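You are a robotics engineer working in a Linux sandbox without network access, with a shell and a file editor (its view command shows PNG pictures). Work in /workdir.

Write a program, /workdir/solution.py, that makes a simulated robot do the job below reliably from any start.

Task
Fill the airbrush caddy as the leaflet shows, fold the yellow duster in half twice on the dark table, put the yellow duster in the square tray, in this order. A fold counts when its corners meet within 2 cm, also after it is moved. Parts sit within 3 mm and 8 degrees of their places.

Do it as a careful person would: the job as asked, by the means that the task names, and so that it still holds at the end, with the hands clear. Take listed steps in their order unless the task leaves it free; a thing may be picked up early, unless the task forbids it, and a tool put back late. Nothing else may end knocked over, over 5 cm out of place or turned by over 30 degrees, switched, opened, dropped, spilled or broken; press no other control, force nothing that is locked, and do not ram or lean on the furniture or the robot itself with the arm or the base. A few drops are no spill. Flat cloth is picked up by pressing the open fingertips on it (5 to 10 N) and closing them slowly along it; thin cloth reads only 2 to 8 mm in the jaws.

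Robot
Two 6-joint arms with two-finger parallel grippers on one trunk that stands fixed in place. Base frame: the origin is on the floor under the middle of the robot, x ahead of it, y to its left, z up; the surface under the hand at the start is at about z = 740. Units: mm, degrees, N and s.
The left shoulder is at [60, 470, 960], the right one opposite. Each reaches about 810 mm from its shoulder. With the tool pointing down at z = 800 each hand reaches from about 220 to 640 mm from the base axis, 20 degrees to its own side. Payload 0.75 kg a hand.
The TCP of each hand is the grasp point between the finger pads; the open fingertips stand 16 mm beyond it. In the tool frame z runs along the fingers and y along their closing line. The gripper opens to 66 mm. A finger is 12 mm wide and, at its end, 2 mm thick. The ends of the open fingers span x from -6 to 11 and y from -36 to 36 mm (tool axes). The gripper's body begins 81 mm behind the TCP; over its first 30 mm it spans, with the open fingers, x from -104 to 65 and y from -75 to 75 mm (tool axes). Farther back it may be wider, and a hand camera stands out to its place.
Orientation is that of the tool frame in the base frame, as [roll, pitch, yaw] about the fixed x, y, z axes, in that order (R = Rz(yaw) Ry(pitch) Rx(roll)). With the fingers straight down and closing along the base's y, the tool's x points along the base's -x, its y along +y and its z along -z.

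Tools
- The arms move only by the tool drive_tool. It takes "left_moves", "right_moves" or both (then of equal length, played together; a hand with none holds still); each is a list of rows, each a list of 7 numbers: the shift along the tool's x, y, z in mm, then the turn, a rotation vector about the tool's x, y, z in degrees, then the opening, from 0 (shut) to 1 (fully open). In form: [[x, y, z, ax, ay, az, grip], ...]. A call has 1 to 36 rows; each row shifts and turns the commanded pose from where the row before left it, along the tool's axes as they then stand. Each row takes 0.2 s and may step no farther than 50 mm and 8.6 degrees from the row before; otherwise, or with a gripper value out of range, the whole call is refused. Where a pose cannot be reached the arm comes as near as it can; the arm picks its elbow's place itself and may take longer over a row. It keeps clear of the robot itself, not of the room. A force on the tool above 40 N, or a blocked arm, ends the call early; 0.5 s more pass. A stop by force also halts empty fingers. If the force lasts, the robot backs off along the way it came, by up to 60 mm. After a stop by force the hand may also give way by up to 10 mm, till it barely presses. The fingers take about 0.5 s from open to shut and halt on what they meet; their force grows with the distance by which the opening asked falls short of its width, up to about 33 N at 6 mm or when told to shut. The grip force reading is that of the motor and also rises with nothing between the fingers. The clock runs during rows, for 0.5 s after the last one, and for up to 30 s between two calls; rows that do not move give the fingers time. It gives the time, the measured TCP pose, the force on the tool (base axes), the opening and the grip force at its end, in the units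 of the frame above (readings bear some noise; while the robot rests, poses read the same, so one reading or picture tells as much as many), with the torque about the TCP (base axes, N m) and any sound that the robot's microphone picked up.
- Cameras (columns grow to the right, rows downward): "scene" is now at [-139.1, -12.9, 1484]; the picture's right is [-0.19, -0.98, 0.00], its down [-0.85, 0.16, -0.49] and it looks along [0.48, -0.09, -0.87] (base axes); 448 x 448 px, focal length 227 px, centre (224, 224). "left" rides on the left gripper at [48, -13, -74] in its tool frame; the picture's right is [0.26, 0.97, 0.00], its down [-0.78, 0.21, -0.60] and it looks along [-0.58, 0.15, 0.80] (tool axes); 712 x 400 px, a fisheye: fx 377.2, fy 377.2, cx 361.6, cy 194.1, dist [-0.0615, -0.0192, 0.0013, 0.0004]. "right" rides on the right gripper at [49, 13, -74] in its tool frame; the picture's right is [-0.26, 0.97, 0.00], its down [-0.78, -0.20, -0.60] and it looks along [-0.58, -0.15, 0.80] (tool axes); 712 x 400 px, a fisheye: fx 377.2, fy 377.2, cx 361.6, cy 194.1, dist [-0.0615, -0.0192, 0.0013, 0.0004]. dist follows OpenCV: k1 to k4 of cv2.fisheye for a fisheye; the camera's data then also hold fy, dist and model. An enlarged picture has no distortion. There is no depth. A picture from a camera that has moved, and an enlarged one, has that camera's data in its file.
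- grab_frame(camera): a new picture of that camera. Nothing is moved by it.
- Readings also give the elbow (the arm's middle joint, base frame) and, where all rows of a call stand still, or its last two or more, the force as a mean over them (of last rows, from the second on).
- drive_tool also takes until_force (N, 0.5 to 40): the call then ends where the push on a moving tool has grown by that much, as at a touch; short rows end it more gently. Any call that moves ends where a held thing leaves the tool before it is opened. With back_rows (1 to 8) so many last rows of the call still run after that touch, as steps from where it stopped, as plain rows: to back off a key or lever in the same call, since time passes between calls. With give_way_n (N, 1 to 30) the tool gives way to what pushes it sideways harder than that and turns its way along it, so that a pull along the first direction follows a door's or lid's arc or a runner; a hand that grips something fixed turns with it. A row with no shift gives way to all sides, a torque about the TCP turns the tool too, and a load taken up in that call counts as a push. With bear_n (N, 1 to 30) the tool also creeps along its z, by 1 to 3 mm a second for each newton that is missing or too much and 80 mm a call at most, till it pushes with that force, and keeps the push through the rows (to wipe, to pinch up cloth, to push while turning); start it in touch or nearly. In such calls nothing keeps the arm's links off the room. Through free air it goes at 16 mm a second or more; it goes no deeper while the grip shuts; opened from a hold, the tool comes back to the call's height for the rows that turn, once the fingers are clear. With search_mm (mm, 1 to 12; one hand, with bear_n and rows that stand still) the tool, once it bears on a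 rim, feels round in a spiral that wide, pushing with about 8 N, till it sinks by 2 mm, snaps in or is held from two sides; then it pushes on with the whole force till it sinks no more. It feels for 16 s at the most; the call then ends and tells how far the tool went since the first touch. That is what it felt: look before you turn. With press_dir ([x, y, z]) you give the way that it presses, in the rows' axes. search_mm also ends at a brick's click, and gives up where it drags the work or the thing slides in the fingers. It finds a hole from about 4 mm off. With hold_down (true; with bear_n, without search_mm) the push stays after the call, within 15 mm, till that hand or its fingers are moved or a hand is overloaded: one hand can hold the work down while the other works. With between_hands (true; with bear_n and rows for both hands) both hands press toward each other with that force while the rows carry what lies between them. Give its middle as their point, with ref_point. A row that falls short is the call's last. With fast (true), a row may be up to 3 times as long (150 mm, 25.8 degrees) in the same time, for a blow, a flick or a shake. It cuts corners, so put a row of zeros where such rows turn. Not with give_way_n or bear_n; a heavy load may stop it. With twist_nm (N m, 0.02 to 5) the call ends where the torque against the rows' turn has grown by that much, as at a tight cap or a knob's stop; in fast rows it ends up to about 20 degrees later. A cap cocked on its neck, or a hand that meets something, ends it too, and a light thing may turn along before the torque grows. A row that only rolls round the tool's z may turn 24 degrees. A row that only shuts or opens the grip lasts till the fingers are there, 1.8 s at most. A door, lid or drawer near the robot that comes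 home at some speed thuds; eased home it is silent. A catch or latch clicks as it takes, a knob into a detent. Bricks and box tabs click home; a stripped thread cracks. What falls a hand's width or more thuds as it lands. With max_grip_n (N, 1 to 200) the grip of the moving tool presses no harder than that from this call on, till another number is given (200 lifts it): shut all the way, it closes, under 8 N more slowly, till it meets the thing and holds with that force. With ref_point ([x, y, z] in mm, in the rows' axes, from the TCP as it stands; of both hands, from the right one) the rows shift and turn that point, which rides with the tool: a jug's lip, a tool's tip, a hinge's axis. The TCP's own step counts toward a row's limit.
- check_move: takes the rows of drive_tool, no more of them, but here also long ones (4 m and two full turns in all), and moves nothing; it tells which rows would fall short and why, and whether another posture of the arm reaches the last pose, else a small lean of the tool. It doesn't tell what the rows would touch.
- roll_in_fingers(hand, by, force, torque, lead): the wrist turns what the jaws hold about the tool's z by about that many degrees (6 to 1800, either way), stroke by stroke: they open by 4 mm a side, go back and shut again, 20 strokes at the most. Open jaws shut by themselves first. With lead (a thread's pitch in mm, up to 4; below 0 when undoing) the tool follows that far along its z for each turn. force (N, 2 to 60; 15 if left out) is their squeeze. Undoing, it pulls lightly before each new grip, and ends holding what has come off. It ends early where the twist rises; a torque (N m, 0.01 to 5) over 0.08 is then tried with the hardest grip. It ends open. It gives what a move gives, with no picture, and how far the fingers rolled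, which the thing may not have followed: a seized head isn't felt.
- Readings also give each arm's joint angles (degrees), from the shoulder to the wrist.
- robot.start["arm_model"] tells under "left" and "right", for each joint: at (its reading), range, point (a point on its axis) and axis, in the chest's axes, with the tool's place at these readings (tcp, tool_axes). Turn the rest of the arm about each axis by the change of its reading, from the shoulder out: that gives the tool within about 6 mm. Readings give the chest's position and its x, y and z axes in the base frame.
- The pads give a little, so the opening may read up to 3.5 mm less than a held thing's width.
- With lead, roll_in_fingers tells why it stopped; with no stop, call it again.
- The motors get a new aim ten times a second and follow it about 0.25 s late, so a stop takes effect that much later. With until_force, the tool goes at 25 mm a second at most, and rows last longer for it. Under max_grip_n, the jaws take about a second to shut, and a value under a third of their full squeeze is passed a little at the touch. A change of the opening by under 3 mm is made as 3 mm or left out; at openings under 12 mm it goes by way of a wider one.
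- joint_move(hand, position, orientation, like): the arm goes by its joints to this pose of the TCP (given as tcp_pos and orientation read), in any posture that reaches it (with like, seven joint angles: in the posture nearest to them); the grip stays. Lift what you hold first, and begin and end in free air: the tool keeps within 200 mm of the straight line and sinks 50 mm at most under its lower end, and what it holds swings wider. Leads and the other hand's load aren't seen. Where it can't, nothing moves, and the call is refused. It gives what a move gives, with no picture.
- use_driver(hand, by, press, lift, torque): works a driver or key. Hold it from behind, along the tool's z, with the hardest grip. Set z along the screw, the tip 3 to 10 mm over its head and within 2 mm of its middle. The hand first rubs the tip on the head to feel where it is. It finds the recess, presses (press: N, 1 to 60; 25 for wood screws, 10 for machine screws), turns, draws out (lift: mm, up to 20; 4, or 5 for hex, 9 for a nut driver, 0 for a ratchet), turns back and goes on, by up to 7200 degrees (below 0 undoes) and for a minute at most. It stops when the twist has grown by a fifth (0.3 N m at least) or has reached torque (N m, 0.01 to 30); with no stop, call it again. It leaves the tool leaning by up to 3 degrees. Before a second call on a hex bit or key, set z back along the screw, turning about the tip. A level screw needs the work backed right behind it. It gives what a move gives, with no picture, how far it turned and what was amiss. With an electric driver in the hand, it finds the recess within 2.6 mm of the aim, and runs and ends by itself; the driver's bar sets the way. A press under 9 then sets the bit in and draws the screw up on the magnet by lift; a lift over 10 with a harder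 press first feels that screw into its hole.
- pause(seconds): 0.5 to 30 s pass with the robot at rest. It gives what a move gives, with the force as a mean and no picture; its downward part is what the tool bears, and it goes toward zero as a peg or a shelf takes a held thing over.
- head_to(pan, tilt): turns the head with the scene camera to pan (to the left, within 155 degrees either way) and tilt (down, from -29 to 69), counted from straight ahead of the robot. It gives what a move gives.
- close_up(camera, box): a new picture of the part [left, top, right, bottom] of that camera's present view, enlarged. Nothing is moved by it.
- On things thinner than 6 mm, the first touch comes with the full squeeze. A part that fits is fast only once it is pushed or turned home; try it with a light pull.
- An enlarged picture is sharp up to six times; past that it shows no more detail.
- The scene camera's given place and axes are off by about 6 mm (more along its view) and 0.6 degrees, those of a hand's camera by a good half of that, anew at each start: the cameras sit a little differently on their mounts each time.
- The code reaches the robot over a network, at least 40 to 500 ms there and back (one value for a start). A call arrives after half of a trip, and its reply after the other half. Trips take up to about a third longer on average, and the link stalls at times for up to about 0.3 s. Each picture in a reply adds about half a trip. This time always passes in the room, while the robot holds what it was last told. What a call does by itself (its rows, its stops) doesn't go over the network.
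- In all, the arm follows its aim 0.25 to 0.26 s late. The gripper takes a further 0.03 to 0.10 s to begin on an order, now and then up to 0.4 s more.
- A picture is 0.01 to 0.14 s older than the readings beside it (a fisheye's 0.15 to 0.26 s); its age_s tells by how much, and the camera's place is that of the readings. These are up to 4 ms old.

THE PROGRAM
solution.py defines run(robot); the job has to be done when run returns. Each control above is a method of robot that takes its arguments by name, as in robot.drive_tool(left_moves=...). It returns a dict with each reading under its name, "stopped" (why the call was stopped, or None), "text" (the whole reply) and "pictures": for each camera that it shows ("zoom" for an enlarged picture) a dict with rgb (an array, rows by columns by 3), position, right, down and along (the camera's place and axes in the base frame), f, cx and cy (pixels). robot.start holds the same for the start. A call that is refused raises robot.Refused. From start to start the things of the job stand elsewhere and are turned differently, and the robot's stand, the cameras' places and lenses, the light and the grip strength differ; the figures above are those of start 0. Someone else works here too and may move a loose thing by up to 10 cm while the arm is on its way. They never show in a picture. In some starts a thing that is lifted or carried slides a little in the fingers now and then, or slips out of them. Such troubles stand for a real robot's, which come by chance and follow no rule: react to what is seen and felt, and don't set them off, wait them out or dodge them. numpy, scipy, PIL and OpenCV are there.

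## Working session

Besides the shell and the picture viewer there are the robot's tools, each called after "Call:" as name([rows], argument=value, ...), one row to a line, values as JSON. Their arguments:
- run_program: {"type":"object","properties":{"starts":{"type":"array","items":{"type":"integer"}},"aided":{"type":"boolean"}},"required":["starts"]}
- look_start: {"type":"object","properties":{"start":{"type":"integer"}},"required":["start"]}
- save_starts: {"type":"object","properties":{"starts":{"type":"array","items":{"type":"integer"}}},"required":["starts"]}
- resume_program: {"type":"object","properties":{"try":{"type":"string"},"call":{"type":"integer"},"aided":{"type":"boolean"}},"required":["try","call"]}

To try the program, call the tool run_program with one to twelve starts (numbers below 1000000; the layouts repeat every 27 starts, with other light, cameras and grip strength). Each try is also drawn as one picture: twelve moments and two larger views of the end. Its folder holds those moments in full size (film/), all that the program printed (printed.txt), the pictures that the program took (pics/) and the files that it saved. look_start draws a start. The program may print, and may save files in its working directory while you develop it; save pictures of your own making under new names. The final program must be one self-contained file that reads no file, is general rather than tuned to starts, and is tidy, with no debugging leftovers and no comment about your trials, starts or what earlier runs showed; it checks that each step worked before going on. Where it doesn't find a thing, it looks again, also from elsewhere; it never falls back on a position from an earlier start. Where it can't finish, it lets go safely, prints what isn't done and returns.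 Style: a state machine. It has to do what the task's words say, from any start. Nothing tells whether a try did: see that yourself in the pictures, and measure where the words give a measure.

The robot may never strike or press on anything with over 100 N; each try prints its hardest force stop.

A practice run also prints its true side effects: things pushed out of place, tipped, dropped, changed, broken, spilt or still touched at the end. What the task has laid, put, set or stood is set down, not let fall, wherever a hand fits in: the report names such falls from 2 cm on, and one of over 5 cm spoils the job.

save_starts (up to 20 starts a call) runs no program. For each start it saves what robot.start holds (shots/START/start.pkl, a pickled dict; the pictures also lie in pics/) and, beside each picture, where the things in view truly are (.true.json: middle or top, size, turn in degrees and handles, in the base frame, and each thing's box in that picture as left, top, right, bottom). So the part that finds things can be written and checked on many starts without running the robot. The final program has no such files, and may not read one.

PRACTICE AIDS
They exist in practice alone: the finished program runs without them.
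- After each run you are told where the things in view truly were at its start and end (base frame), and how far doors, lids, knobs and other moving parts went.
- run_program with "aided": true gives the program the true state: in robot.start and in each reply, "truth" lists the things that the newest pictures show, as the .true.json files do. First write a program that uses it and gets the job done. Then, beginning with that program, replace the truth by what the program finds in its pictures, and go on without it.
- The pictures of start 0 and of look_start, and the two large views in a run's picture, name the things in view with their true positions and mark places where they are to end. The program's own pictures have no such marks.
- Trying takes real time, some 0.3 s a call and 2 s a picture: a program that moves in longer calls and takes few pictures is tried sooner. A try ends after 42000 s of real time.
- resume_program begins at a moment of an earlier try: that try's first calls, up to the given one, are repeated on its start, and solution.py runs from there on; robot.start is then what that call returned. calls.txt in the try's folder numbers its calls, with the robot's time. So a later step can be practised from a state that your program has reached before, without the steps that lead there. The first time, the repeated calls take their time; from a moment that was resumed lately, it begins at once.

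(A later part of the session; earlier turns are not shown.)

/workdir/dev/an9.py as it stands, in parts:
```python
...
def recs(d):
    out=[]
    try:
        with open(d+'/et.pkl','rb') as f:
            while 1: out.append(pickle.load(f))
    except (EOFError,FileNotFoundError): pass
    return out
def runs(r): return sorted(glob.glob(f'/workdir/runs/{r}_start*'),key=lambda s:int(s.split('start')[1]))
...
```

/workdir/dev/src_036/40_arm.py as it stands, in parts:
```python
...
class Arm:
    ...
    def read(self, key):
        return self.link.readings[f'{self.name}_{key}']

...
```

```bash
cd /workdir; cat src/40_arm.py; cat dev/an17.py; cat dev/an16.py
```

```text
# -------------------------------------------------------------------- arms

class Trouble(Exception):
    """A step did not work as planned."""


class Link:
    """The robot's controls and its newest readings."""

    def __init__(self, robot):
        self.robot, self.readings = robot, robot.start

    def call(self, control, **arguments):
        try:
            reply = getattr(self.robot, control)(**arguments)
        except self.robot.Refused as refusal:
            raise Trouble(f'{control} was refused: {refusal}') from refusal
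        if 'left_tcp_pos' in reply:
            self.readings = reply
        return reply


def hinge(axis, degrees):
    """Rotations about one base axis, for any array of angles."""
    cross = np.cross(np.eye(3), axis)
    radians = np.asarray(degrees)[..., None, None] * RAD
    return np.eye(3) + np.sin(radians) * cross + (1 - np.cos(radians)) * cross @ cross


class Chain:
    """An arm's kinematics as its motors read them. Works on stacks of poses and of joint angles."""
    UPPER_ARM, FOREARM, HAND = np.array([59.55, 0, 300]), 300.0, 199.74

    def __init__(self, side):
        self.side, self.shoulder = side, np.array([60, 470 * side, 960.0])

    def forward(self, q):
        q = np.moveaxis(q, -1, 0)
        upper = hinge(Z, -self.side * q[0]) @ hinge(Y, q[1])
        fore = upper @ hinge(Y, q[2])
        tool = fore @ hinge(Z, -self.side * q[3]) @ hinge(Y, q[4]) @ hinge(Z, -self.side * q[5])
        T = np.tile(np.eye(4), q.shape[1:] + (1, 1))
        T[..., :3, :3] = tool
        T[..., :3, 3] = self.shoulder + upper @ self.UPPER_ARM + fore[..., 2] * self.FOREARM + tool[..., 2] * self.HAND
        return T

    def joints(self, T):
        """Joint angles with the elbow up; the elbow is straight where the pose is out of reach."""
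        x, y, z = np.moveaxis(T[..., :3, 3] - T[..., :3, 2] * self.HAND - self.shoulder, -1, 0)
        upper, crook = norm(self.UPPER_ARM), np.arctan2(self.UPPER_ARM[0], self.UPPER_ARM[2])
        cosine = (x * x + y * y + z * z - upper ** 2 - self.FOREARM ** 2) / (2 * upper * self.FOREARM)
        bend = np.arccos(np.clip(cosine, -1, 1))
        lift = np.arctan2(np.hypot(x, y), z) - np.arctan2(self.FOREARM * np.sin(bend), upper + self.FOREARM * np.cos(bend))
        swivel = np.arctan2(y, x)
        wrist = hinge(Y, -(lift + bend) / RAD) @ hinge(Z, -swivel / RAD) @ T[..., :3, :3]
        return np.stack([-self.side * swivel, lift - crook, bend + crook,
                         -self.side * np.arctan2(wrist[..., 1, 2], wrist[..., 0, 2]),
                         np.arccos(np.clip(wrist[..., 2, 2], -1, 1)),
                         -self.side * np.arctan2(wrist[..., 2, 1], -wrist[..., 2, 0])], -1) / RAD


class Calibration:
    """A Kalman filter for how the true hand and its camera lie off the readings."""
    OFFSET, SAG, BASE, MOUNT, LOCAL = slice(0, 6), slice(6, 12), slice(12, 18), slice(18, 24), slice(24, 30)
    LOCAL_DOUBT = spread(1.5, 0.3)

    def __init__(self, chain, mount):
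        self.chain, self.mount, self.state = chain, mount, np.zeros(30)
        self.doubt = block_diag(np.eye(6) * 2.0 ** 2, np.eye(6) * 0.6 ** 2, spread([7, 7, 3], [0.25, 0.25, 0.7]),
                                spread([2.2, 2.2, 5.5], 0.35, mount[:3, :3]), self.LOCAL_DOUBT)

    def bend(self, q, state):
        """What the true joint angles have over the read ones: offsets, and sag under the arm's weight."""
        _, upper, elbow, roll, pitch, _ = np.moveaxis(q * RAD, -1, 0)
        fore = upper + elbow
        loads = [0 * fore, 0.6 * (np.sin(upper + 0.2) + np.sin(fore)), np.sin(fore),
                 np.sin(fore) * np.sin(roll) * np.sin(pitch),
                 np.cos(fore) * np.sin(pitch) + np.sin(fore) * np.cos(roll) * np.cos(pitch), 0 * fore]
        return state[self.OFFSET] + state[self.SAG] * np.stack(loads, -1)

    def base(self, state):
        shoulder = pose(position=self.chain.shoulder)
        return twisted(shoulder, state[self.BASE]) @ inverse(shoulder)

    def tool(self, q, state=None):
        state = self.state if state is None else state
        return twisted(self.base(state) @ self.chain.forward(q + self.bend(q, state)), state[self.LOCAL])

    def joints(self, T):
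        true = self.chain.joints(inverse(self.base(self.state)) @ twisted(T, -self.state[self.LOCAL]))
        return true - self.bend(true - self.bend(true, self.state), self.state)

    def camera(self, q, state=None):
        state = self.state if state is None else state
        return self.tool(q, state) @ twisted(self.mount, state[self.MOUNT])

    def sensitivity(self, apparent):
        """How the state changes `apparent(state)`, a pose."""
        now = apparent(self.state)
        return np.array([twist_between(now, apparent(self.state + 0.01 * e)) / 0.01 for e in np.eye(30)]).T

    def learn(self, H, doubt, twist, information):
        """Take in that a thing, expected with covariance `doubt`, was seen off by `twist`."""
        weight = np.linalg.inv(doubt)
        gain = self.doubt @ H.T @ weight
        self.state = self.state - gain @ twist
        self.doubt = self.doubt - gain @ (doubt - np.linalg.inv(weight + information)) @ gain.T

    def wander(self, travel):
        """The error that the joint model leaves changes as the arm moves."""
        keep = np.ones(30)
        keep[self.LOCAL] = np.exp(-travel / 400 - 0.002)
        self.state, self.doubt = self.state * keep, self.doubt * np.outer(keep, keep)
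        self.doubt[self.LOCAL, self.LOCAL] += self.LOCAL_DOUBT * (1 - keep[-1] ** 2)


def eased(count):
    t = np.arange(1, count + 1) / count
    return t * t * (3 - 2 * t)


def row_count(A, B, pace):
    """How many rows an eased move takes at a share of the top speed."""
    twist = twist_between(A, B)
    return int(np.ceil(1 + 1.5 * max(norm(twist[:3]) / 45, norm(twist[3:]) / 8) / pace))


def straight(A, B, pace=0.6, count=None):
    twist = twist_between(A, B)
    return np.array([twisted(A, twist * t) for t in eased(count or row_count(A, B, pace))])


class Arm:
    """One arm. Poses are true tool poses in the world; routes are lists of read joint angles."""
    LOWEST = np.array([-150, -90, 19, -160, 8, -172])
    HIGHEST = np.array([150, 68.5, 165, 160, 122, 172])
    STIFFNESS = 1.4     # N m per degree
    WIDEST, LEAST_STEP = 66.0, 0.025

    def __init__(self, link, name):
        self.link, self.name, self.side = link, name, 1 if name == 'left' else -1
        self.chain = Chain(self.side)
        self.lens = link.robot.start['pictures'][name]
        self.calibration = Calibration(self.chain, inverse(self.read_pose()) @ camera_pose(self.lens))
        self.calibrated, self.knows_duster, self.last_look = False, False, self.q
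        # Friction: what each joint reads over its command after moving down (row 0) or up (row 1).
        self.lag = np.array([[0.3, 1.8, 1.1, 0.25, 0.15, 0.35], [-0.3, 0.2, 0.1, -0.25, -0.15, -0.35]])
        self.aim, self.aim_known = self.chain.forward(self.q - self.lag.mean(0)), False
        self.grip, self.held, self.parked = 1.0, None, False
        self.tones = np.float32([5.25, -0.04, 0])

    def read(self, key):
        return self.link.readings[f'{self.name}_{key}']

    def read_pose(self):
        return pose(Rotation.from_euler('xyz', self.read('orientation'), degrees=True).as_matrix(), self.read('tcp_pos'))

    @property
    def q(self):
        coarse = np.delete(np.array(self.read('joint angles'), float), 2)
        fine = self.chain.joints(self.read_pose())
        return fine if abs(fine - coarse).max() < 2 else coarse

    @property
    def T(self):
        return self.calibration.tool(self.q)

    def uncertainty(self, T):
        """The standard deviation of the tool's place at a pose, in mm."""
        q = self.calibration.joints(T)
        H = self.calibration.sensitivity(lambda state: self.calibration.tool(q, state))[:3]
        return np.sqrt(np.linalg.eigvalsh(H @ self.calibration.doubt @ H.T)[-1])

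    @property
    def opening(self):
        return self.read('opening')

    def margin(self, q):
        """Degrees to the nearest limit of each joint."""
        return np.minimum(q - self.LOWEST, self.HIGHEST - q)

    def route(self, poses):
        q = self.calibration.joints(poses)
        if self.margin(q).min() < -1.4 or abs(np.diff(np.vstack([self.q, q]), axis=0)).max() > 60:
            raise Trouble('a pose is out of reach')
        return q

    def aims(self, route, relax):
        """Commanded poses that lead the joints along a route in spite of their friction.
        With `relax`, joints that have no way to go are commanded so that they stay well stuck."""
        lag, before, out = self.q - self.chain.joints(self.aim), self.q, []
        if relax:
            lag[2:] = self.lag.mean(0)[2:]
        for q in route:
            moving = abs(q - before) > self.LEAST_STEP
            lag = np.where(moving, self.lag[(q > before) * 1, np.arange(6)], lag)
            before = np.where(moving, q, before)
            out.append(self.chain.forward(before - lag))
        return out

    def learn_lag(self, before, route):
        """Update the friction estimate from where a free move ended."""
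        lag = self.q - self.chain.joints(self.aim)
        steps = np.diff(np.vstack([before, route]), axis=0)
        for joint, asked in enumerate(steps.T):
            tail = np.cumsum(asked[::-1])
            if abs(tail).max() > self.LEAST_STEP:
                up = int(tail[np.argmax(abs(tail) > self.LEAST_STEP)] > 0)
                change = lag[joint] - self.lag[up, joint]
                self.lag[up, joint] += 0.6 * change
                self.lag[1 - up, joint] += 0.3 * change * (len(route) > 8)
        middle, half = self.lag.mean(0), np.maximum((self.lag[0] - self.lag[1]) / 2, 0.02)
        self.lag = middle + np.outer((1, -1), half)

    def follow(self, route, opening=None, free=True, **options):
        return drive({self: route}, opening, free, **options)

    def move(self, T, opening=None, pace=0.6, free=True, **options):
        """Go straight to a pose."""
        return self.follow(self.route(straight(self.T, T, pace)), opening, free, **options)

    def miss(self, T, point):
        """How far a point of the tool is from where the pose T would put it."""
        return carry(T, point) - carry(self.T, point)

    def settle(self, T, point=(0, 0, 10), within=0.6, tries=3):
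        """Correct the pose until a point of the tool is in its place."""
        if norm(twist_between(self.T, T)[3:]) > 1.5:
            self.move(T, pace=0.3)
        settle({self: carry(T, point)}, point, within, tries)

    def levers(self, q, point):
        """How a point of the tool moves for a degree of each joint."""
        places = [carry(self.calibration.tool(q + step), point) for step in np.vstack([np.zeros(6), np.eye(6) / 10])]
        return 10 * (places[1:] - places[0]).T

    def nudge(self, point, goal):
        """A short route that takes a point of the tool to a goal; the wrist, which sticks, is left alone."""
        J = self.levers(self.q, point)[:, :3]
        step = np.r_[np.linalg.solve(J.T @ J + 0.3 * np.eye(3), J.T @ (goal - carry(self.T, point))), 0, 0, 0]
        return self.q + step * np.array([[0.5], [1]])

    def shoulder_step(self, point, goal):
        """The step of the two shoulder joints, which alone move smoothly, that takes a point of the tool to the height
        and bearing of a goal; and by how much it then falls short of the goal."""
        step, outward = np.zeros(6), unit((goal - self.chain.shoulder) * (1, 1, 0))
        for _ in range(2):
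            *turns, short = np.linalg.solve(np.c_[self.levers(self.q + step, point)[:, :2], outward],
                                            goal - carry(self.calibration.tool(self.q + step), point))
            step[:2] += turns
        return step, short

    def line_up(self, point, goal, height):
        """Hold a point of the tool at a height over a goal, so that the shoulder's lift alone lowers it onto that."""
        for _ in range(7):
            (step, short), J = self.shoulder_step(point, goal), self.levers(self.q, point)
            note('  line', short, step[0] * norm(J[:, 0]), carry(self.T, point)[2] - goal[2], self.q - self.chain.joints(self.aim))  # dev
            if abs(short) < 0.55 and abs(step[0]) * norm(J[:, 0]) < 0.4:
                return
            fixes = np.array([np.linalg.solve(J[:, [0, 1, joint]], goal - carry(self.T, point) - J @ step) for joint in (2, 3, 4)])
            joint = 2 + np.argmin(abs(fixes[:, 2]) * (3, 1.3, 1))
            away = np.zeros(6)
            if abs(short) >= 0.55:
                step[[0, 1, joint]] += np.clip(fixes[joint - 2], -3, 3)
                # A joint that sticks ends where it should only at the end of a brisk move.
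                away[joint] = 1.3 * np.sign(J[2, joint])
            step[1] += height / J[2, 1]
            step[1] *= abs(step[1] * J[2, 1]) > 2
            self.follow(self.q + step + np.outer((1, 1, 0) if away.any() else (0,), away), relax=True)

    def jump(self, q):
        """Go by joint_move, which also tells the commanded pose anew."""
        aim = self.chain.forward(q - self.lag.mean(0))
        reply = self.link.call('joint_move', hand=self.name, position=aim[:3, 3].tolist(),
                               orientation=Rotation.from_matrix(aim[:3, :3]).as_euler('xyz', degrees=True).tolist(),
                               like=np.insert(q, 2, 0).tolist())
        self.aim, self.aim_known = aim, not reply['stopped']

    def spring(self, force, T):
        """How far the soft joints must be asked beyond a pose to push with a force on what the tool touches there."""
        return force @ self.levers(self.calibration.joints(T), np.zeros(3)) / RAD / 1000 / self.STIFFNESS

    def check_hold(self, width):
        if self.opening < width - 6:
            name, self.held = self.held.name, None
            raise Trouble(f'the {name} has slipped from the fingers')

    def set_opening(self, opening, **options):
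        self.follow([self.q], opening, False, **options)

    def look(self, points):
        """An enlarged picture of the hand camera that holds the points."""
        self.calibration.wander(abs(self.q - self.last_look) @ (8, 8, 6, 4, 4, 2))
        self.last_look = self.q
        T, lens = self.calibration.camera(self.q), self.lens
        local = carry(inverse(T), points)
        off_axis = np.minimum(np.arctan2(norm(local[:, :2]), local[:, 2]), 1.0)
        radius = off_axis * (1 + np.polyval([*lens['dist'][::-1], 0], off_axis ** 2))
        uv = unit(local[:, :2]) * radius[:, None] * lens['f'] + (lens['cx'], lens['cy'])
        size = np.array(lens['rgb'].shape[1::-1])
        half = np.minimum(np.clip(np.ptp(uv, axis=0).max() / 2 + 6, 65, 260), size / 2)
        centre = np.clip((uv.min(0) + uv.max(0)) / 2, half, size - half)
        box = np.r_[centre - half, centre + half].astype(int).tolist()
        picture = self.link.call('close_up', camera=self.name, box=box)['pictures']['zoom']
        view = View(picture['rgb'], picture['f'], (picture['cx'], picture['cy']), T,
                    Thing('fingers', Fingers(self.opening), self.T))
        balance(view, self.tones)
        return view

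    def observe(self, view, thing, others=(), least=0.5):
        """Find a thing near its expected pose, and learn about the arm from it. Gives the thing as seen, or None."""
        calibration, q = self.calibration, self.q
        seen_from_camera = inverse(view.T) @ thing.T
        H = calibration.sensitivity(lambda state: calibration.camera(q, state) @ seen_from_camera)
        doubt = H @ calibration.doubt @ H.T + thing.doubt
        found = search(thing, view, doubt, others)
        if found.found < least or found.count < 20:
            return None
        if surprise(thing.T, found.T, doubt) < 45:
            calibration.learn(H, doubt, twist_between(thing.T, found.T), found.information / 4)
        correction = calibration.camera(q) @ inverse(view.T)
        view.T, view.hand = calibration.camera(q), view.hand.at(self.T)
        seen = thing.at(correction @ found.T)
        seen.doubt = np.linalg.inv(np.linalg.inv(thing.doubt) + found.information / 20) + spread(0.7, 0.7)
        return seen

    def find_fingertips(self):
        """Learn where the hand camera sits from the fingertips in its picture."""
        calibration, tips = self.calibration, Thing('fingertips', Fingertips(self.opening), np.eye(4))
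        view = self.look(carry(self.T, [(x, y, 16) for x in (-25, 20) for y in (-55, 55)]))
        view.T, view.hand = twisted(calibration.mount, calibration.state[calibration.MOUNT]), None
        H = calibration.sensitivity(lambda state: twisted(calibration.mount, state[calibration.MOUNT]) @ inverse(view.T))
        doubt = H @ calibration.doubt @ H.T + spread(0.15, 0.2)
        found = search(tips, view, doubt)
        if found.found > 0.6:
            calibration.learn(H, doubt, twist_between(tips.T, found.T), found.information / 4)
        return found.found > 0.6


def drive(routes, opening=None, free=True, expect_stop=False, relax=False, **options):
    """Play routes of equal length for one or both arms. `opening` is one width or one for each row."""
    arms = list(routes)
    link, before = arms[0].link, [arm.q for arm in arms]
    aims = [arm.aims(routes[arm], relax) for arm in arms]
    rows = [[] for _ in arms]
    for index, goals in enumerate(zip(*aims)):
        twists = [twist_between(arm.aim, goal) for arm, goal in zip(arms, goals)]
        pieces = int(max(max(norm(twist[:3]) / 49, norm(twist[3:]) / 8.5) for twist in twists)) + 1
        for arm, twist, moves in zip(arms, twists, rows):
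            if opening is not None:
                arm.grip = float(np.clip(np.broadcast_to(opening, len(aims[0]))[index] / arm.WIDEST, 0, 1))
            for _ in range(pieces):
                moves.append([*(twist[:3] @ arm.aim[:3, :3] / pieces), *(twist[3:] @ arm.aim[:3, :3] / pieces), arm.grip])
                arm.aim = twisted(arm.aim, twist / pieces)
    for arm, moves in zip(arms, rows):
        moves.append([0, 0, 0, 0, 0, 0, arm.grip])
        arm.parked = False
    calls = np.array_split(np.array(rows), (len(rows[0]) + 35) // 36, axis=1)
    for call in calls:
        try:
            reply = link.call('drive_tool', **options, **{f'{arm.name}_moves': moves.tolist() for arm, moves in zip(arms, call)})
            short = max(map(float, re.findall(r'short by ([\d.]+) mm', reply['text'])), default=0)
            stopped = reply['stopped'] or (short > 4 and 'a pose was not reached')
        except Trouble as refusal:
            stopped = str(refusal)
        if stopped:
            for arm in arms:
                arm.aim, arm.aim_known = arm.chain.forward(arm.q - arm.lag.mean(0)), False
            if expect_stop:
                return stopped
            raise Trouble(f'the move was stopped: {stopped}')
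    if free:
        for arm, q in zip(arms, before):
            arm.learn_lag(q, routes[arm])
    return None


def settle(goals, point, within, tries, weights=(1, 1, 0.5)):
    """Correct one or both arms until a point of each tool is at its goal."""
    for _ in range(tries):
        routes = {arm: arm.nudge(point, goal) for arm, goal in goals.items()
                  if norm((goal - carry(arm.T, point)) * weights) >= within}
        if routes:
            drive(routes)
from an9 import *
num=lambda l:[float(x) for x in re.findall(r'-?\d+\.?\d*(?:e-?\d+)?',l.split('] ',1)[1])]
for pat in sys.argv[1].split(','):
  for d in runs(pat):
    R=recs(d); L=open(d+'/notes.txt').read().split('\n'); g=lambda t:next((r for r in R if r['tag']==t),None)
    i0=next((i for i,l in enumerate(L) if 'STATE fold_again' in l),None); b,t,w=g('2 before'),g('2 taken'),g('2 towed') or g('2 half down')
    if i0 is None or w is None: continue
    one=lambda k:num(next(l for l in L[i0:] if k in l))
    p,c,ti=one(' press '),one(' closed '),one(' tilts '); n=b['c'][2]-b['c'][1]; f=w['c'][3]-w['c'][0]; e=b['extra']['edges'][0]
    T=b['T'][1]
    print(d[-4:],'slip',round((f[0]+n[0]-9)/2),round((f[1]-n[1]-2*n[0])/-2.4),'o',R[0]['P']['opening'][2],'tilt',ti[:2],'j5',ti[6],'press',p,'closed',c,'e',round(e[0]-b['c'][1,0]),'tip',v(b['tips'][1]-e),'held',v(t['c'][1]-t['tips'][1]),v(t['c'][2]-t['tips'][1]))
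from an9 import *
# fold 2 summary: one line per run
for pat in sys.argv[1].split(','):
  for d in runs(pat):
    R=recs(d); L=open(d+'/notes.txt').read().split('\n')
    if not R: print(d[-14:],'none'); continue
    P=R[0]['P']; f=lambda k:P[k][2] if isinstance(P[k],tuple) and len(P[k])==5 else P[k]
    print('==',d.split('/')[-1],*[f'{k}={f(k)}' for k in sys.argv[2].split(',') if k],*[l.split('] ',1)[1][8:60] for l in L if ('TROUBLE' in l and 'fill' not in l) or 'CRASH' in l]); out=[]
    for r in R:
        c=r['c']; t=r['tag']
        if c is None: continue
        if t=='half': out.append(f"half n{v((c[2]-c[1])[:2])} f{v((c[3]-c[0])[:2])}")
        if t=='2 before': b=c; e=r['extra']['edges'][0]
        if t=='2 taken': out.append(f"{'OK' if c[[1,2],2].min()>746 else 'FAIL'} e{v((e-b[1])[:2])} j{r['jaws'][1]} u{r['extra']['under']:.0f} f{v((c[3]-c[0])[:2])}")
        if t=='2 risen': out.append(f"hang{v(c[3]-c[0])}")
        if t=='2 towed': out.append(f"tow{v((c[3]-c[0])[:2])} r{r['tips'][1][0]-c[0,0]:.0f}")
        if t=='2 half down': out.append(f"down{v((c[3]-c[0])[:2])}")
        if t=='2 laid': tip=r['tips'][1]; out.append(f"tip{v(tip-c[0])}")
        if t in('quarter','stowed','rumpled'): out.append(f"{t[0].upper()} {v(c[3]-c[0])}{v(c[1]-c[0])}{v(c[2]-c[0])} ALL {np.linalg.norm(c[:,None]-c,axis=-1).max():.0f}")
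    print('   ',' | '.join(out))
```

```bash
cd /workdir/dev; python an17.py 036; python an16.py 036 wipe shift opening tab
```

```text
4557 slip 1 1 o 44 tilt [2.6, 11.4] j5 42.0 press [-1.17, -2.71, -2.46, 1.0, 0.0, 13.9] closed [-4.06, -0.05, -1.75, -1.3, 0.7, 17.2, 3.4, 33.1] e -5 tip (18,-0,10) held (-38,-42,4) (-23,-58,20)
4574 slip 9 12 o 44 tilt [2.6, 11.4] j5 48.0 press [0.37, -0.58, -1.35, 2.0, 2.5, 14.8] closed [-12.02, 1.0, -0.78, -5.9, -3.0, 18.8, 7.6, 21.4] e -4 tip (18,1,9) held (-29,-50,-0) (-26,-61,-0)
4616 slip 6 8 o 44 tilt [2.6, 11.4] j5 47.0 press [-0.58, -0.3, -0.38, 0.4, 0.4, 16.3] closed [-5.3, 4.28, 0.28, -0.7, 0.0, 10.4, 3.6, 27.9] e 1 tip (16,0,9) held (-36,-33,-1) (-31,-50,16)
4622 slip 3 6 o 44 tilt [2.6, 11.4] j5 48.0 press [-0.18, 1.72, -0.36, 0.9, 2.2, 14.5] closed [-2.28, 4.11, 0.1, 0.7, 1.8, 10.5, 4.2, 24.3] e -8 tip (17,0,10) held (-32,-52,6) (-28,-51,13)
4651 slip 1 2 o 44 tilt [2.6, 11.4] j5 42.0 press [-0.54, -0.48, -1.51, 2.7, 0.6, 17.0] closed [-4.89, 2.05, -1.15, 1.1, 2.5, 8.8, 3.6, 24.7] e -4 tip (18,1,10) held (-46,-32,-12) (-30,-54,18)
4679 slip 5 9 o 44 tilt [2.6, 11.4] j5 56.0 press [0.19, 0.57, -0.88, -1.6, -3.1, 14.6] closed [-3.46, 4.37, -0.3, 1.7, 5.0, 11.4, 3.2, 32.3] e -7 tip (18,1,9) held (-29,-51,4) (-24,-59,5)
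4710 slip -1 -1 o 38 tilt [3.01, 10.99] j5 40.0 press [0.42, 0.5, -0.86, -0.7, -2.0, 13.1] closed [-2.27, 3.06, -0.41, -0.9, -0.3, 16.8, 3.2, 29.4] e -5 tip (15,0,10) held (-32,-41,7) (-10,-65,16)
4741 slip 2 4 o 38 tilt [3.01, 10.99] j5 42.0 press [-0.19, 0.18, -1.75, 3.5, 2.4, 15.1] closed [-2.05, 1.14, -1.07, 1.5, 2.2, 6.8, 2.8, 23.7] e -3 tip (14,-1,10) held (2,-40,20) (-5,-57,29)
4762 slip -8 -8 o 38 tilt [3.01, 10.99] j5 47.0 press [0.03, -0.02, -1.21, -0.6, -1.7, 16.0] closed [-3.27, 2.67, -0.38, 3.1, 4.3, 7.8, 3.2, 18.7] e -4 tip (14,1,9) held (-15,-36,18) (-2,-51,33)
4798 slip 6 2 o 38 tilt [3.01, 10.99] j5 46.0 press [-0.23, -0.94, -1.1, 0.1, 1.5, 13.0] closed [-2.33, 1.9, -0.75, 0.7, 0.6, 8.4, 3.7, 18.9] e -3 tip (14,2,8) held (-39,-33,-3) (-28,-51,8)
4831 slip 14 13 o 38 tilt [3.01, 10.99] j5 44.0 press [-1.5, -0.8, -1.84, 1.1, 1.0, 13.4] closed [-26.36, 0.46, -1.71, -16.4, -9.8, 25.6, 10.2, 19.3] e -5 tip (14,-0,10) held (-41,-49,-4) (-43,-44,6)
4851 slip 6 2 o 38 tilt [3.01, 10.99] j5 48.0 press [0.0, -0.34, -0.98, 2.2, 3.6, 13.6] closed [-3.41, 1.61, -0.21, 1.1, 3.8, 10.1, 2.9, 18.1] e -9 tip (14,0,9) held (-44,-39,-11) (-27,-58,14)
== 036_start4557 wipe=100
    half n(4,-1) f(-6,-1) | OK e(-5,67) j2.9 u82 f(-4,0) | hang(14,13,9) | tow(7,5) r181 | down(7,5) | tip(35,59,24) | Q (7,5,-2)(-2,3,1)(3,3,4) ALL 10 | S (8,-1,-2)(0,-4,1)(5,-3,3) ALL 9
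== 036_start4574 wipe=150
    half n(7,-7) f(-2,2) | OK e(-4,63) j5.6 u78 f(-3,1) | hang(30,12,10) | tow(20,-21) r127 | down(20,-22) | tip(50,39,25) | Q (20,-24,0)(30,-17,2)(30,-29,0) ALL 42 | S (-20,-18,1)(-15,-38,3)(-22,-42,3) ALL 48
== 036_start4616 wipe=125
    half n(8,-11) f(-1,4) | OK e(1,58) j3.6 u79 f(0,5) | hang(14,13,5) | tow(13,-15) r160 | down(13,-15) | tip(47,46,24) | Q (13,-16,0)(9,-10,0)(16,-26,0) ALL 31 | S (-14,-4,-1)(-7,-6,0)(-20,-7,-2) ALL 21
== 036_start4622 wipe=100
    half n(0,6) f(-9,3) | OK e(-8,66) j4.0 u87 f(-9,3) | hang(16,6,14) | tow(15,-8) r173 | down(15,-8) | tip(33,61,24) | Q (16,-9,1)(-4,-2,2)(-5,10,0) ALL 28 | S (-6,-18,2)(-6,-7,2)(-2,-4,2) ALL 19
== 036_start4651 wipe=150
    half n(3,5) f(-7,6) | OK e(-4,70) j3.3 u61 f(-6,7) | hang(-4,16,7) | tow(8,7) r139 | down(8,7) | tip(32,60,21) | Q (8,7,-1)(-2,17,0)(3,-1,5) ALL 19 | S (10,2,-1)(-3,8,1)(0,3,3) ALL 14
== 036_start4679 wipe=125
    half n(4,-2) f(-11,-6) | OK e(-7,65) j3.0 u84 f(-9,-5) | hang(17,15,6) | tow(15,-15) r150 | down(14,-15) | tip(34,60,22) | Q (14,-16,4)(-5,3,0)(-3,2,1) ALL 27 | S (-14,-14,2)(-3,2,1)(-8,3,2) ALL 20
== 036_start4710 wipe=100
    half n(4,-1) f(-7,1) | OK e(-5,65) j3.2 u79 f(-5,3) | hang(6,8,6) | tow(3,9) r175 | down(3,9) | tip(30,58,22) | Q (3,9,-2)(-7,1,0)(5,-7,-2) ALL 16 | S (9,3,-1)(1,5,2)(-6,-8,-1) ALL 19
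== 036_start4741 wipe=150
    half n(4,-10) f(-3,-3) | OK e(-3,59) j2.5 u80 f(-2,-1) | hang(6,-3,7) | tow(9,-11) r131 | down(9,-11) | tip(30,57,23) | Q (10,-11,-1)(2,4,2)(7,-4,-1) ALL 17 | S (-8,-6,0)(4,-2,2)(-8,-6,2) ALL 13
== 036_start4762 wipe=125
    half n(5,-13) f(-7,-13) | OK e(-4,55) j3.1 u79 f(-2,-9) | hang(-11,20,-16) | tow(-13,16) r131 | down(-13,16) | tip(30,63,24) | Q (-11,17,-1)(-7,13,-1)(10,-2,-1) ALL 28 | S (17,13,2)(5,1,1)(-6,-18,0) ALL 39
== 036_start4798 wipe=100
    half n(5,2) f(-5,8) | OK e(-3,67) j2.6 u75 f(-5,9) | hang(6,11,20) | tow(17,6) r188 | down(17,6) | tip(30,60,25) | Q (17,4,0)(33,44,3)(8,4,2) ALL 55 | S (5,-18,0)(47,-32,3)(1,-10,3) ALL 57
== 036_start4831 wipe=150
    half n(2,3) f(-6,-2) | OK e(-5,69) j2.7 u60 f(-10,-5) | hang(19,1,27) | tow(36,-24) r157 | down(36,-24) | tip(29,57,22) | Q (36,-25,6)(22,24,2)(3,11,2) ALL 51 | S (-19,-34,6)(14,-21,2)(-7,-8,9) ALL 39
== 036_start4851 wipe=125
    half n(-1,6) f(-11,-6) | OK e(-9,74) j2.6 u58 f(-11,-3) | hang(-1,2,24) | tow(21,-1) r170 | down(21,-1) | tip(26,61,24) | Q (21,0,0)(26,35,3)(13,-6,11) ALL 44 | S (1,-21,0)(32,-30,3)(-14,-27,19) ALL 49
```

```bash
cd /workdir/dev; ls ../runs | grep -E '^03[1-6]' | tr '\n' ' '; echo; ls ../runs/036_start4557/ov ../runs/036_start4557; ls ../runs/$(ls ../runs | grep '^031' | head -1)/ov; grep -E 'WALL|wall|STATE' ../runs/036_start4557/notes.txt | cut -c1-150; cat ov.py
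```

```text
031_start4071 031_start4103 031_start4109 031_start4143 031_start4165 031_start4210 031_start4230 031_start4247 031_start4282 031_start4312 031_start4331 031_start4357 032_start4230 033_start4071 034_start4230 035_start4071 036_start4557 036_start4574 036_start4616 036_start4622 036_start4651 036_start4679 036_start4710 036_start4741 036_start4762 036_start4798 036_start4831 036_start4851 
../runs/036_start4557:
calls.pkl
calls.txt
et.pkl
film
film.png
flat_44.pkl
half_107.pkl
jobs
notes.txt
ov
pics
printed.txt
quarter_142.pkl
solution.py
stowed_170.pkl

../runs/036_start4557/ov:
009_001.jpg
009_001.pkl
011_002.jpg
012_003.jpg
014_004.jpg
017_005.jpg
019_006.jpg
021_007.jpg
027_008.jpg
027_009.jpg
029_010.jpg
029_011.jpg
036_012.jpg
044_013.jpg
045_014_c_flat.jpg
047_015.jpg
048_016.jpg
050_017.jpg
053_018.jpg
056_019.jpg
058_020.jpg
060_021.jpg
062_022.jpg
065_023.jpg
067_024.jpg
070_025_c_1_edge.jpg
071_026_c_1_edge.jpg
080_027_c_1_turned.jpg
082_028_c_1_half_down.jpg
083_029_c_1_corner.jpg
083_030_c_1_corner.jpg
085_031_c_1_corner.jpg
086_032_c_1_corner.jpg
094_033_c_1_laid.jpg
095_034_c_1_laid.jpg
107_035.jpg
108_036_c_half.jpg
110_037_c_2_edge.jpg
116_038_c_2_under.jpg
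118_039_c_2_risen.jpg
121_040_c_2_towed.jpg
123_041_c_2_half_down.jpg
124_042_c_2_corner.jpg
126_043_c_2_corner.jpg
131_044_c_2_laid.jpg
142_045.jpg
143_046_c_quarter.jpg
145_047_c_3_edge.jpg
155_048_c_3_swung.jpg
157_049_c_3_over_tray.jpg
159_050_c_3_laid.jpg
171_051_c_stowed.jpg
009_001.jpg
009_001.pkl
011_002.jpg
012_003.jpg
014_004.jpg
017_005.jpg
020_006.jpg
022_007.jpg
028_008.jpg
028_009.jpg
030_010.jpg
030_011.jpg
041_012.jpg
041_013.jpg
048_014.jpg
056_015.jpg
057_016_c_flat.jpg
059_017.jpg
060_018.jpg
062_019.jpg
065_020.jpg
068_021.jpg
070_022.jpg
072_023.jpg
074_024.jpg
077_025.jpg
079_026.jpg
082_027_c_1_edge.jpg
083_028_c_1_edge.jpg
092_029_c_1_turned.jpg
094_030_c_1_half_down.jpg
095_031_c_1_corner.jpg
095_032_c_1_corner.jpg
097_033_c_1_corner.jpg
098_034_c_1_corner.jpg
102_035_c_1_at_66.jpg
104_036_c_1_at_40.jpg
105_037_c_1_seen_at_40.jpg
109_038_c_1_laid.jpg
110_039_c_1_laid.jpg
113_040_c_1_opened.jpg
114_041_c_1_opened.jpg
124_042.jpg
125_043_c_half.jpg
127_044_c_2_edge.jpg
137_045_c_2_under.jpg
141_046_c_2_opened.jpg
144_047_c_2_edge.jpg
152_048_c_2_under.jpg
156_049_c_2_opened.jpg
158_050_c_2_edge.jpg
167_051_c_2_under.jpg
171_052_c_2_opened.jpg
174_053_c_2_edge.jpg
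182_054_c_2_under.jpg
186_055_c_2_opened.jpg
188_056_c_2_edge.jpg
197_057_c_2_under.jpg
201_058_c_2_opened.jpg
204_059_c_2_edge.jpg
211_060_c_2_edge.jpg
223_061_c_2_under.jpg
225_062_c_2_risen.jpg
226_063_c_2_corner.jpg
228_064_c_2_corner.jpg
230_065_c_2_at_66.jpg
232_066_c_2_at_40.jpg
233_067_c_2_seen_at_40.jpg
236_068_c_2_laid.jpg
238_069_c_2_parted.jpg
241_070_c_2_opened.jpg
251_071.jpg
252_072_c_rumpled.jpg
[0 0s] WALL start 10:57:27
[0 0s] STATE survey
[9 6s] STATE fill
[36 107s] STATE recheck
[36 107s] STATE fill
[36 107s] STATE <lambda>
[36 107s] STATE see_duster
[44 114s] WALL flat 11:06:25
[45 114s] STATE fold_once
[98 257s] STATE see_duster
[107 269s] WALL half 11:14:46
[108 269s] STATE fold_again
[134 340s] STATE see_duster
[142 348s] WALL quarter 11:21:00
[143 348s] STATE stow
[162 405s] STATE see_duster
[170 409s] WALL stowed 11:26:33
[171 409s] STATE finish
[171 409s] WALL end 11:26:35
import sys,glob,cv2,numpy as np
# usage: ov.py size run:pattern ...
size=int(sys.argv[1]); ims=[]
for a in sys.argv[2:]:
    r,pats=a.split(':')
    for p in pats.split(','):
        for f in sorted(glob.glob(f'/workdir/runs/{r}/ov/*{p}*.jpg')): ims.append(cv2.resize(cv2.imread(f),(size,size),interpolation=cv2.INTER_AREA))
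cols=min(len(ims),2000//size); ims+=[ims[0]*0]*(-len(ims)%cols)
cv2.imwrite('/workdir/dev/a.png',np.vstack([np.hstack(ims[i:i+cols]) for i in range(0,len(ims),cols)]))
```

```bash
cd /workdir/dev; python ov.py 660 036_start4557:c_half.,2_under,2_risen,2_towed,2_laid,c_quarter
```

```text
(no output)
```

View /workdir/dev/a.png

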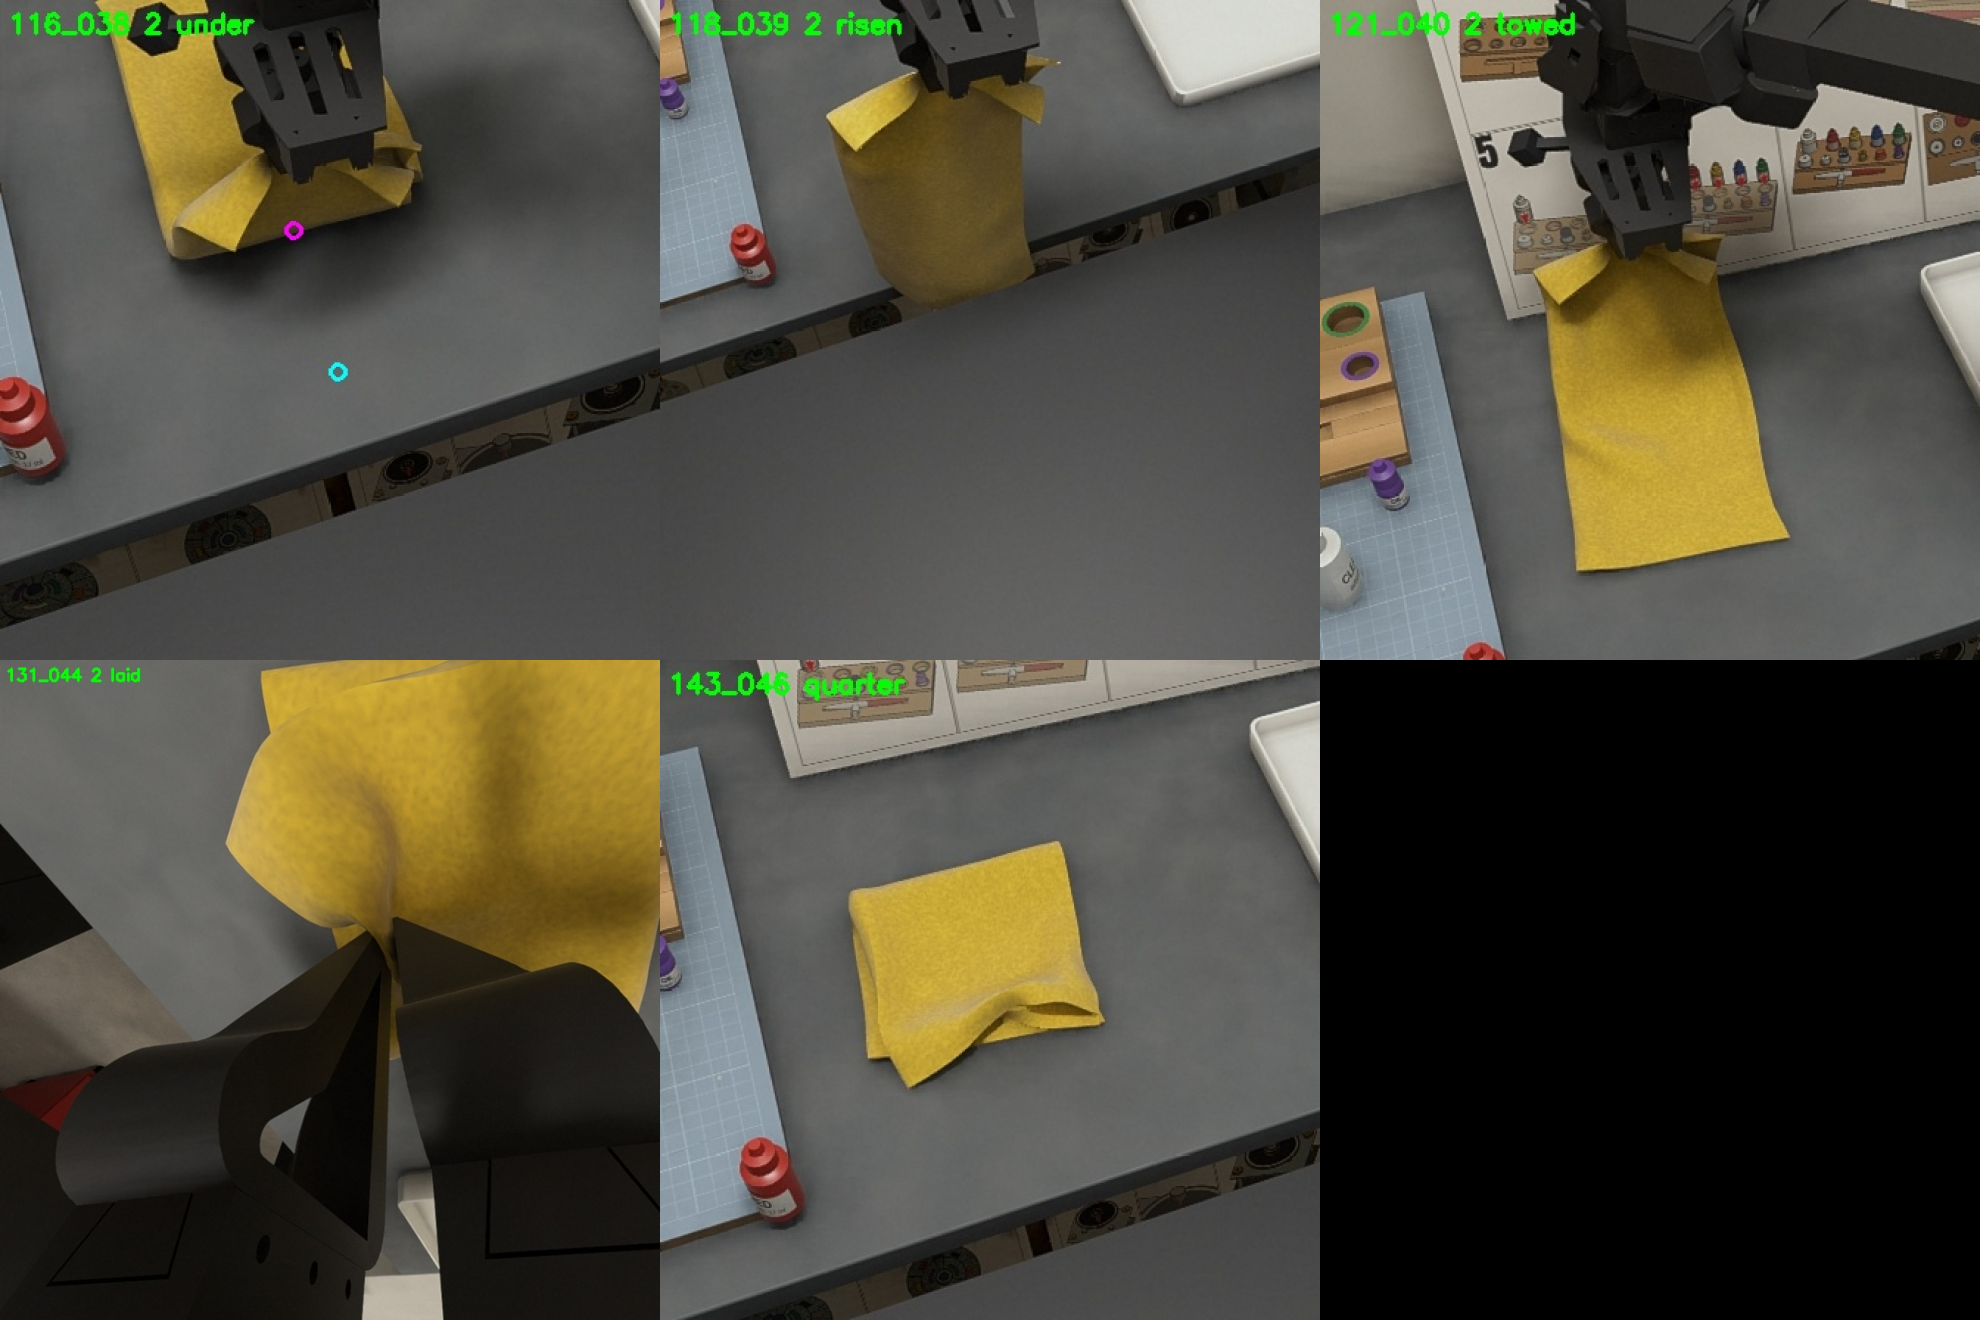

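```bash
cd /workdir/dev; cat > an18.py <<'EOF'
from an9 import *
num=lambda l:[float(x) for x in re.findall(r'-?\d+\.?\d*(?:e-?\d+)?',l.split('] ',1)[1])]
for pat in sys.argv[1].split(','):
  for d in runs(pat):
    R=recs(d); L=open(d+'/notes.txt').read().split('\n')
    i0=next((i for i,l in enumerate(L) if 'STATE fold_again' in l),None)
    if i0 is None: continue
    B=[r for r in R if r['tag']=='2 before']; Tk=[r for r in R if r['tag']=='2 taken']
    C=[num(l) for l in L[i0:] if ' closed ' in l]; Pp=[num(l) for l in L[i0:] if ' press ' in l]
    f1=[num(l) for l in L[:i0] if ' closed ' in l][-1]
    s=f"{d.split('/')[-1][:3]} {d[-4:]} f1 lagY {f1[0]:.0f},{f1[8]:.0f} | "
    for b,t,c in list(zip(B,Tk,C))[:2]:
        z=b['extra'].get('set',{}); s+=f"r{z.get('rise')} F{z.get('force')} s{z.get('share')} o{z.get('opening')} lag{c[0]:.0f} fz{c[5]:.0f} j{c[6]} {'OK' if t['c'][[1,2],2].min()>746 else 'FAIL'} | "
    print(s)
EOF
python an18.py 030,031,036; for d in ../runs/03[0-6]_* ../runs/028*; do n=${d##*start}; echo $((n%27)) $(grep -c PLAN $d/notes.txt); done | sort -n | uniq | tr '\n' ';'
```

```text
030 2613 f1 lagY -6,-3 | rNone FNone sNone oNone lag-7 fz6 j2.0 FAIL | rNone FNone sNone oNone lag-4 fz5 j4.5 FAIL | 
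030 2630 f1 lagY -4,-3 | rNone FNone sNone oNone lag-7 fz5 j1.8 FAIL | rNone FNone sNone oNone lag-1 fz7 j1.6 FAIL | 
030 2672 f1 lagY -2,0 | rNone FNone sNone oNone lag-3 fz7 j1.7 FAIL | rNone FNone sNone oNone lag-3 fz6 j1.7 FAIL | 
030 2678 f1 lagY -4,-5 | rNone FNone sNone oNone lag-5 fz7 j2.0 FAIL | rNone FNone sNone oNone lag-6 fz8 j2.0 FAIL | 
030 2707 f1 lagY -4,-4 | rNone FNone sNone oNone lag-4 fz6 j2.3 FAIL | rNone FNone sNone oNone lag-2 fz6 j1.8 FAIL | 
030 2735 f1 lagY -2,-5 | rNone FNone sNone oNone lag-5 fz7 j2.3 OK | rNone FNone sNone oNone lag-4 fz8 j2.7 OK | 
030 2766 f1 lagY -5,-4 | rNone FNone sNone oNone lag-19 fz11 j7.0 OK | rNone FNone sNone oNone lag-5 fz10 j6.4 OK | 
030 2797 f1 lagY -6,-0 | rNone FNone sNone oNone lag-3 fz5 j2.7 FAIL | rNone FNone sNone oNone lag-3 fz8 j2.7 FAIL | 
030 2818 f1 lagY -3,-3 | rNone FNone sNone oNone lag-9 fz5 j6.7 FAIL | rNone FNone sNone oNone lag-5 fz8 j2.2 FAIL | 
030 2854 f1 lagY -4,-4 | rNone FNone sNone oNone lag-5 fz6 j1.8 FAIL | rNone FNone sNone oNone lag-7 fz8 j4.8 FAIL | 
030 2887 f1 lagY -4,-4 | rNone FNone sNone oNone lag-4 fz5 j2.5 OK | rNone FNone sNone oNone lag-5 fz10 j8.4 OK | 
030 2907 f1 lagY -3,-4 | rNone FNone sNone oNone lag-8 fz6 j2.0 FAIL | rNone FNone sNone oNone lag-6 fz9 j2.4 FAIL | 
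031 4071 f1 lagY -6,-2 | r(4.5, 4.5) F4 s1 o56 lag-0 fz12 j1.8 FAIL | r(3.2, 3.2) F9 s0 o44 lag-0 fz21 j4.8 FAIL | 
031 4103 f1 lagY -4,-5 | r(4.5, 4.5) F9 s0.5 o56 lag4 fz21 j1.7 FAIL | r(4.5, 4.5) F9 s1 o44 lag-2 fz27 j2.0 FAIL | 
031 4109 f1 lagY -4,-4 | r(3.5, 6) F9 s0.5 o56 lag1 fz24 j1.3 FAIL | r(3.2, 3.2) F9 s1 o44 lag-7 fz25 j2.2 FAIL | 
031 4143 f1 lagY -3,-4 | r(4.5, 4.5) F15 s0 o56 lag3 fz24 j6.3 OK | r(2, 2) F9 s0 o56 lag-3 fz36 j3.6 OK | 
031 4165 f1 lagY -3,-3 | r(3.2, 3.2) F4 s1 o56 lag-14 fz14 j4.1 OK | 
031 4210 f1 lagY -4,-3 | r(4.5, 4.5) F15 s0 o44 lag2 fz23 j5.1 FAIL | r(4.5, 4.5) F15 s0.5 o56 lag-5 fz9 j2.0 FAIL | 
031 4230 f1 lagY -3,-5 | r(4.5, 4.5) F9 s0.5 o44 lag-3 fz26 j0.0 OK | 
031 4247 f1 lagY -3,-3 | r(2, 2) F4 s1 o56 lag-10 fz13 j6.1 OK | r(3.5, 6) F9 s1 o44 lag-0 fz35 j3.3 OK | 
031 4282 f1 lagY -5,-2 | r(3.2, 3.2) F9 s0.5 o44 lag-0 fz34 j2.2 OK | 
031 4312 f1 lagY -5,-2 | r(3.5, 6) F15 s0 o56 lag1 fz27 j3.1 OK | r(3.2, 3.2) F9 s0.5 o56 lag-4 fz1 j3.1 OK | 
031 4331 f1 lagY -4,-4 | r(4.5, 4.5) F9 s0.5 o56 lag2 fz27 j1.4 FAIL | r(3.5, 6) F9 s0.5 o56 lag1 fz23 j1.8 FAIL | 
031 4357 f1 lagY -4,-2 | r(3.5, 6) F4 s0.5 o44 lag-4 fz13 j3.9 FAIL | r(4.5, 4.5) F15 s1 o44 lag-0 fz35 j2.3 OK | 
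036 4557 f1 lagY -4,-2 | r(2, 2) F4 s1 o44 lag-4 fz17 j3.4 OK | 
036 4574 f1 lagY -4,-4 | r(2, 2) F4 s1 o44 lag-12 fz19 j7.6 OK | 
036 4616 f1 lagY -4,-2 | r(2, 2) F4 s1 o44 lag-5 fz10 j3.6 OK | 
036 4622 f1 lagY -4,-3 | r(2, 2) F4 s1 o44 lag-2 fz10 j4.2 OK | 
036 4651 f1 lagY -4,-3 | r(2, 2) F4 s1 o44 lag-5 fz9 j3.6 OK | 
036 4679 f1 lagY -2,-6 | r(2, 2) F4 s1 o44 lag-3 fz11 j3.2 OK | 
036 4710 f1 lagY -4,-3 | r(2, 2) F4 s1 o38 lag-2 fz17 j3.2 OK | 
036 4741 f1 lagY -5,-2 | r(2, 2) F4 s1 o38 lag-2 fz7 j2.8 OK | 
036 4762 f1 lagY -4,-5 | r(2, 2) F4 s1 o38 lag-3 fz8 j3.2 OK | 
036 4798 f1 lagY -2,-3 | r(2, 2) F4 s1 o38 lag-2 fz8 j3.7 OK | 
036 4831 f1 lagY -2,-4 | r(2, 2) F4 s1 o38 lag-26 fz26 j10.2 OK | 
036 4851 f1 lagY -4,-5 | r(2, 2) F4 s1 o38 lag-3 fz10 j2.9 OK | 
0 2;5 2;5 4;7 2;8 3;10 3;10 5;11 3;12 2;16 3;18 0;18 2;18 3;19 2;19 3;21 0;21 1;23 5;25 2;26 1;26 2;
```

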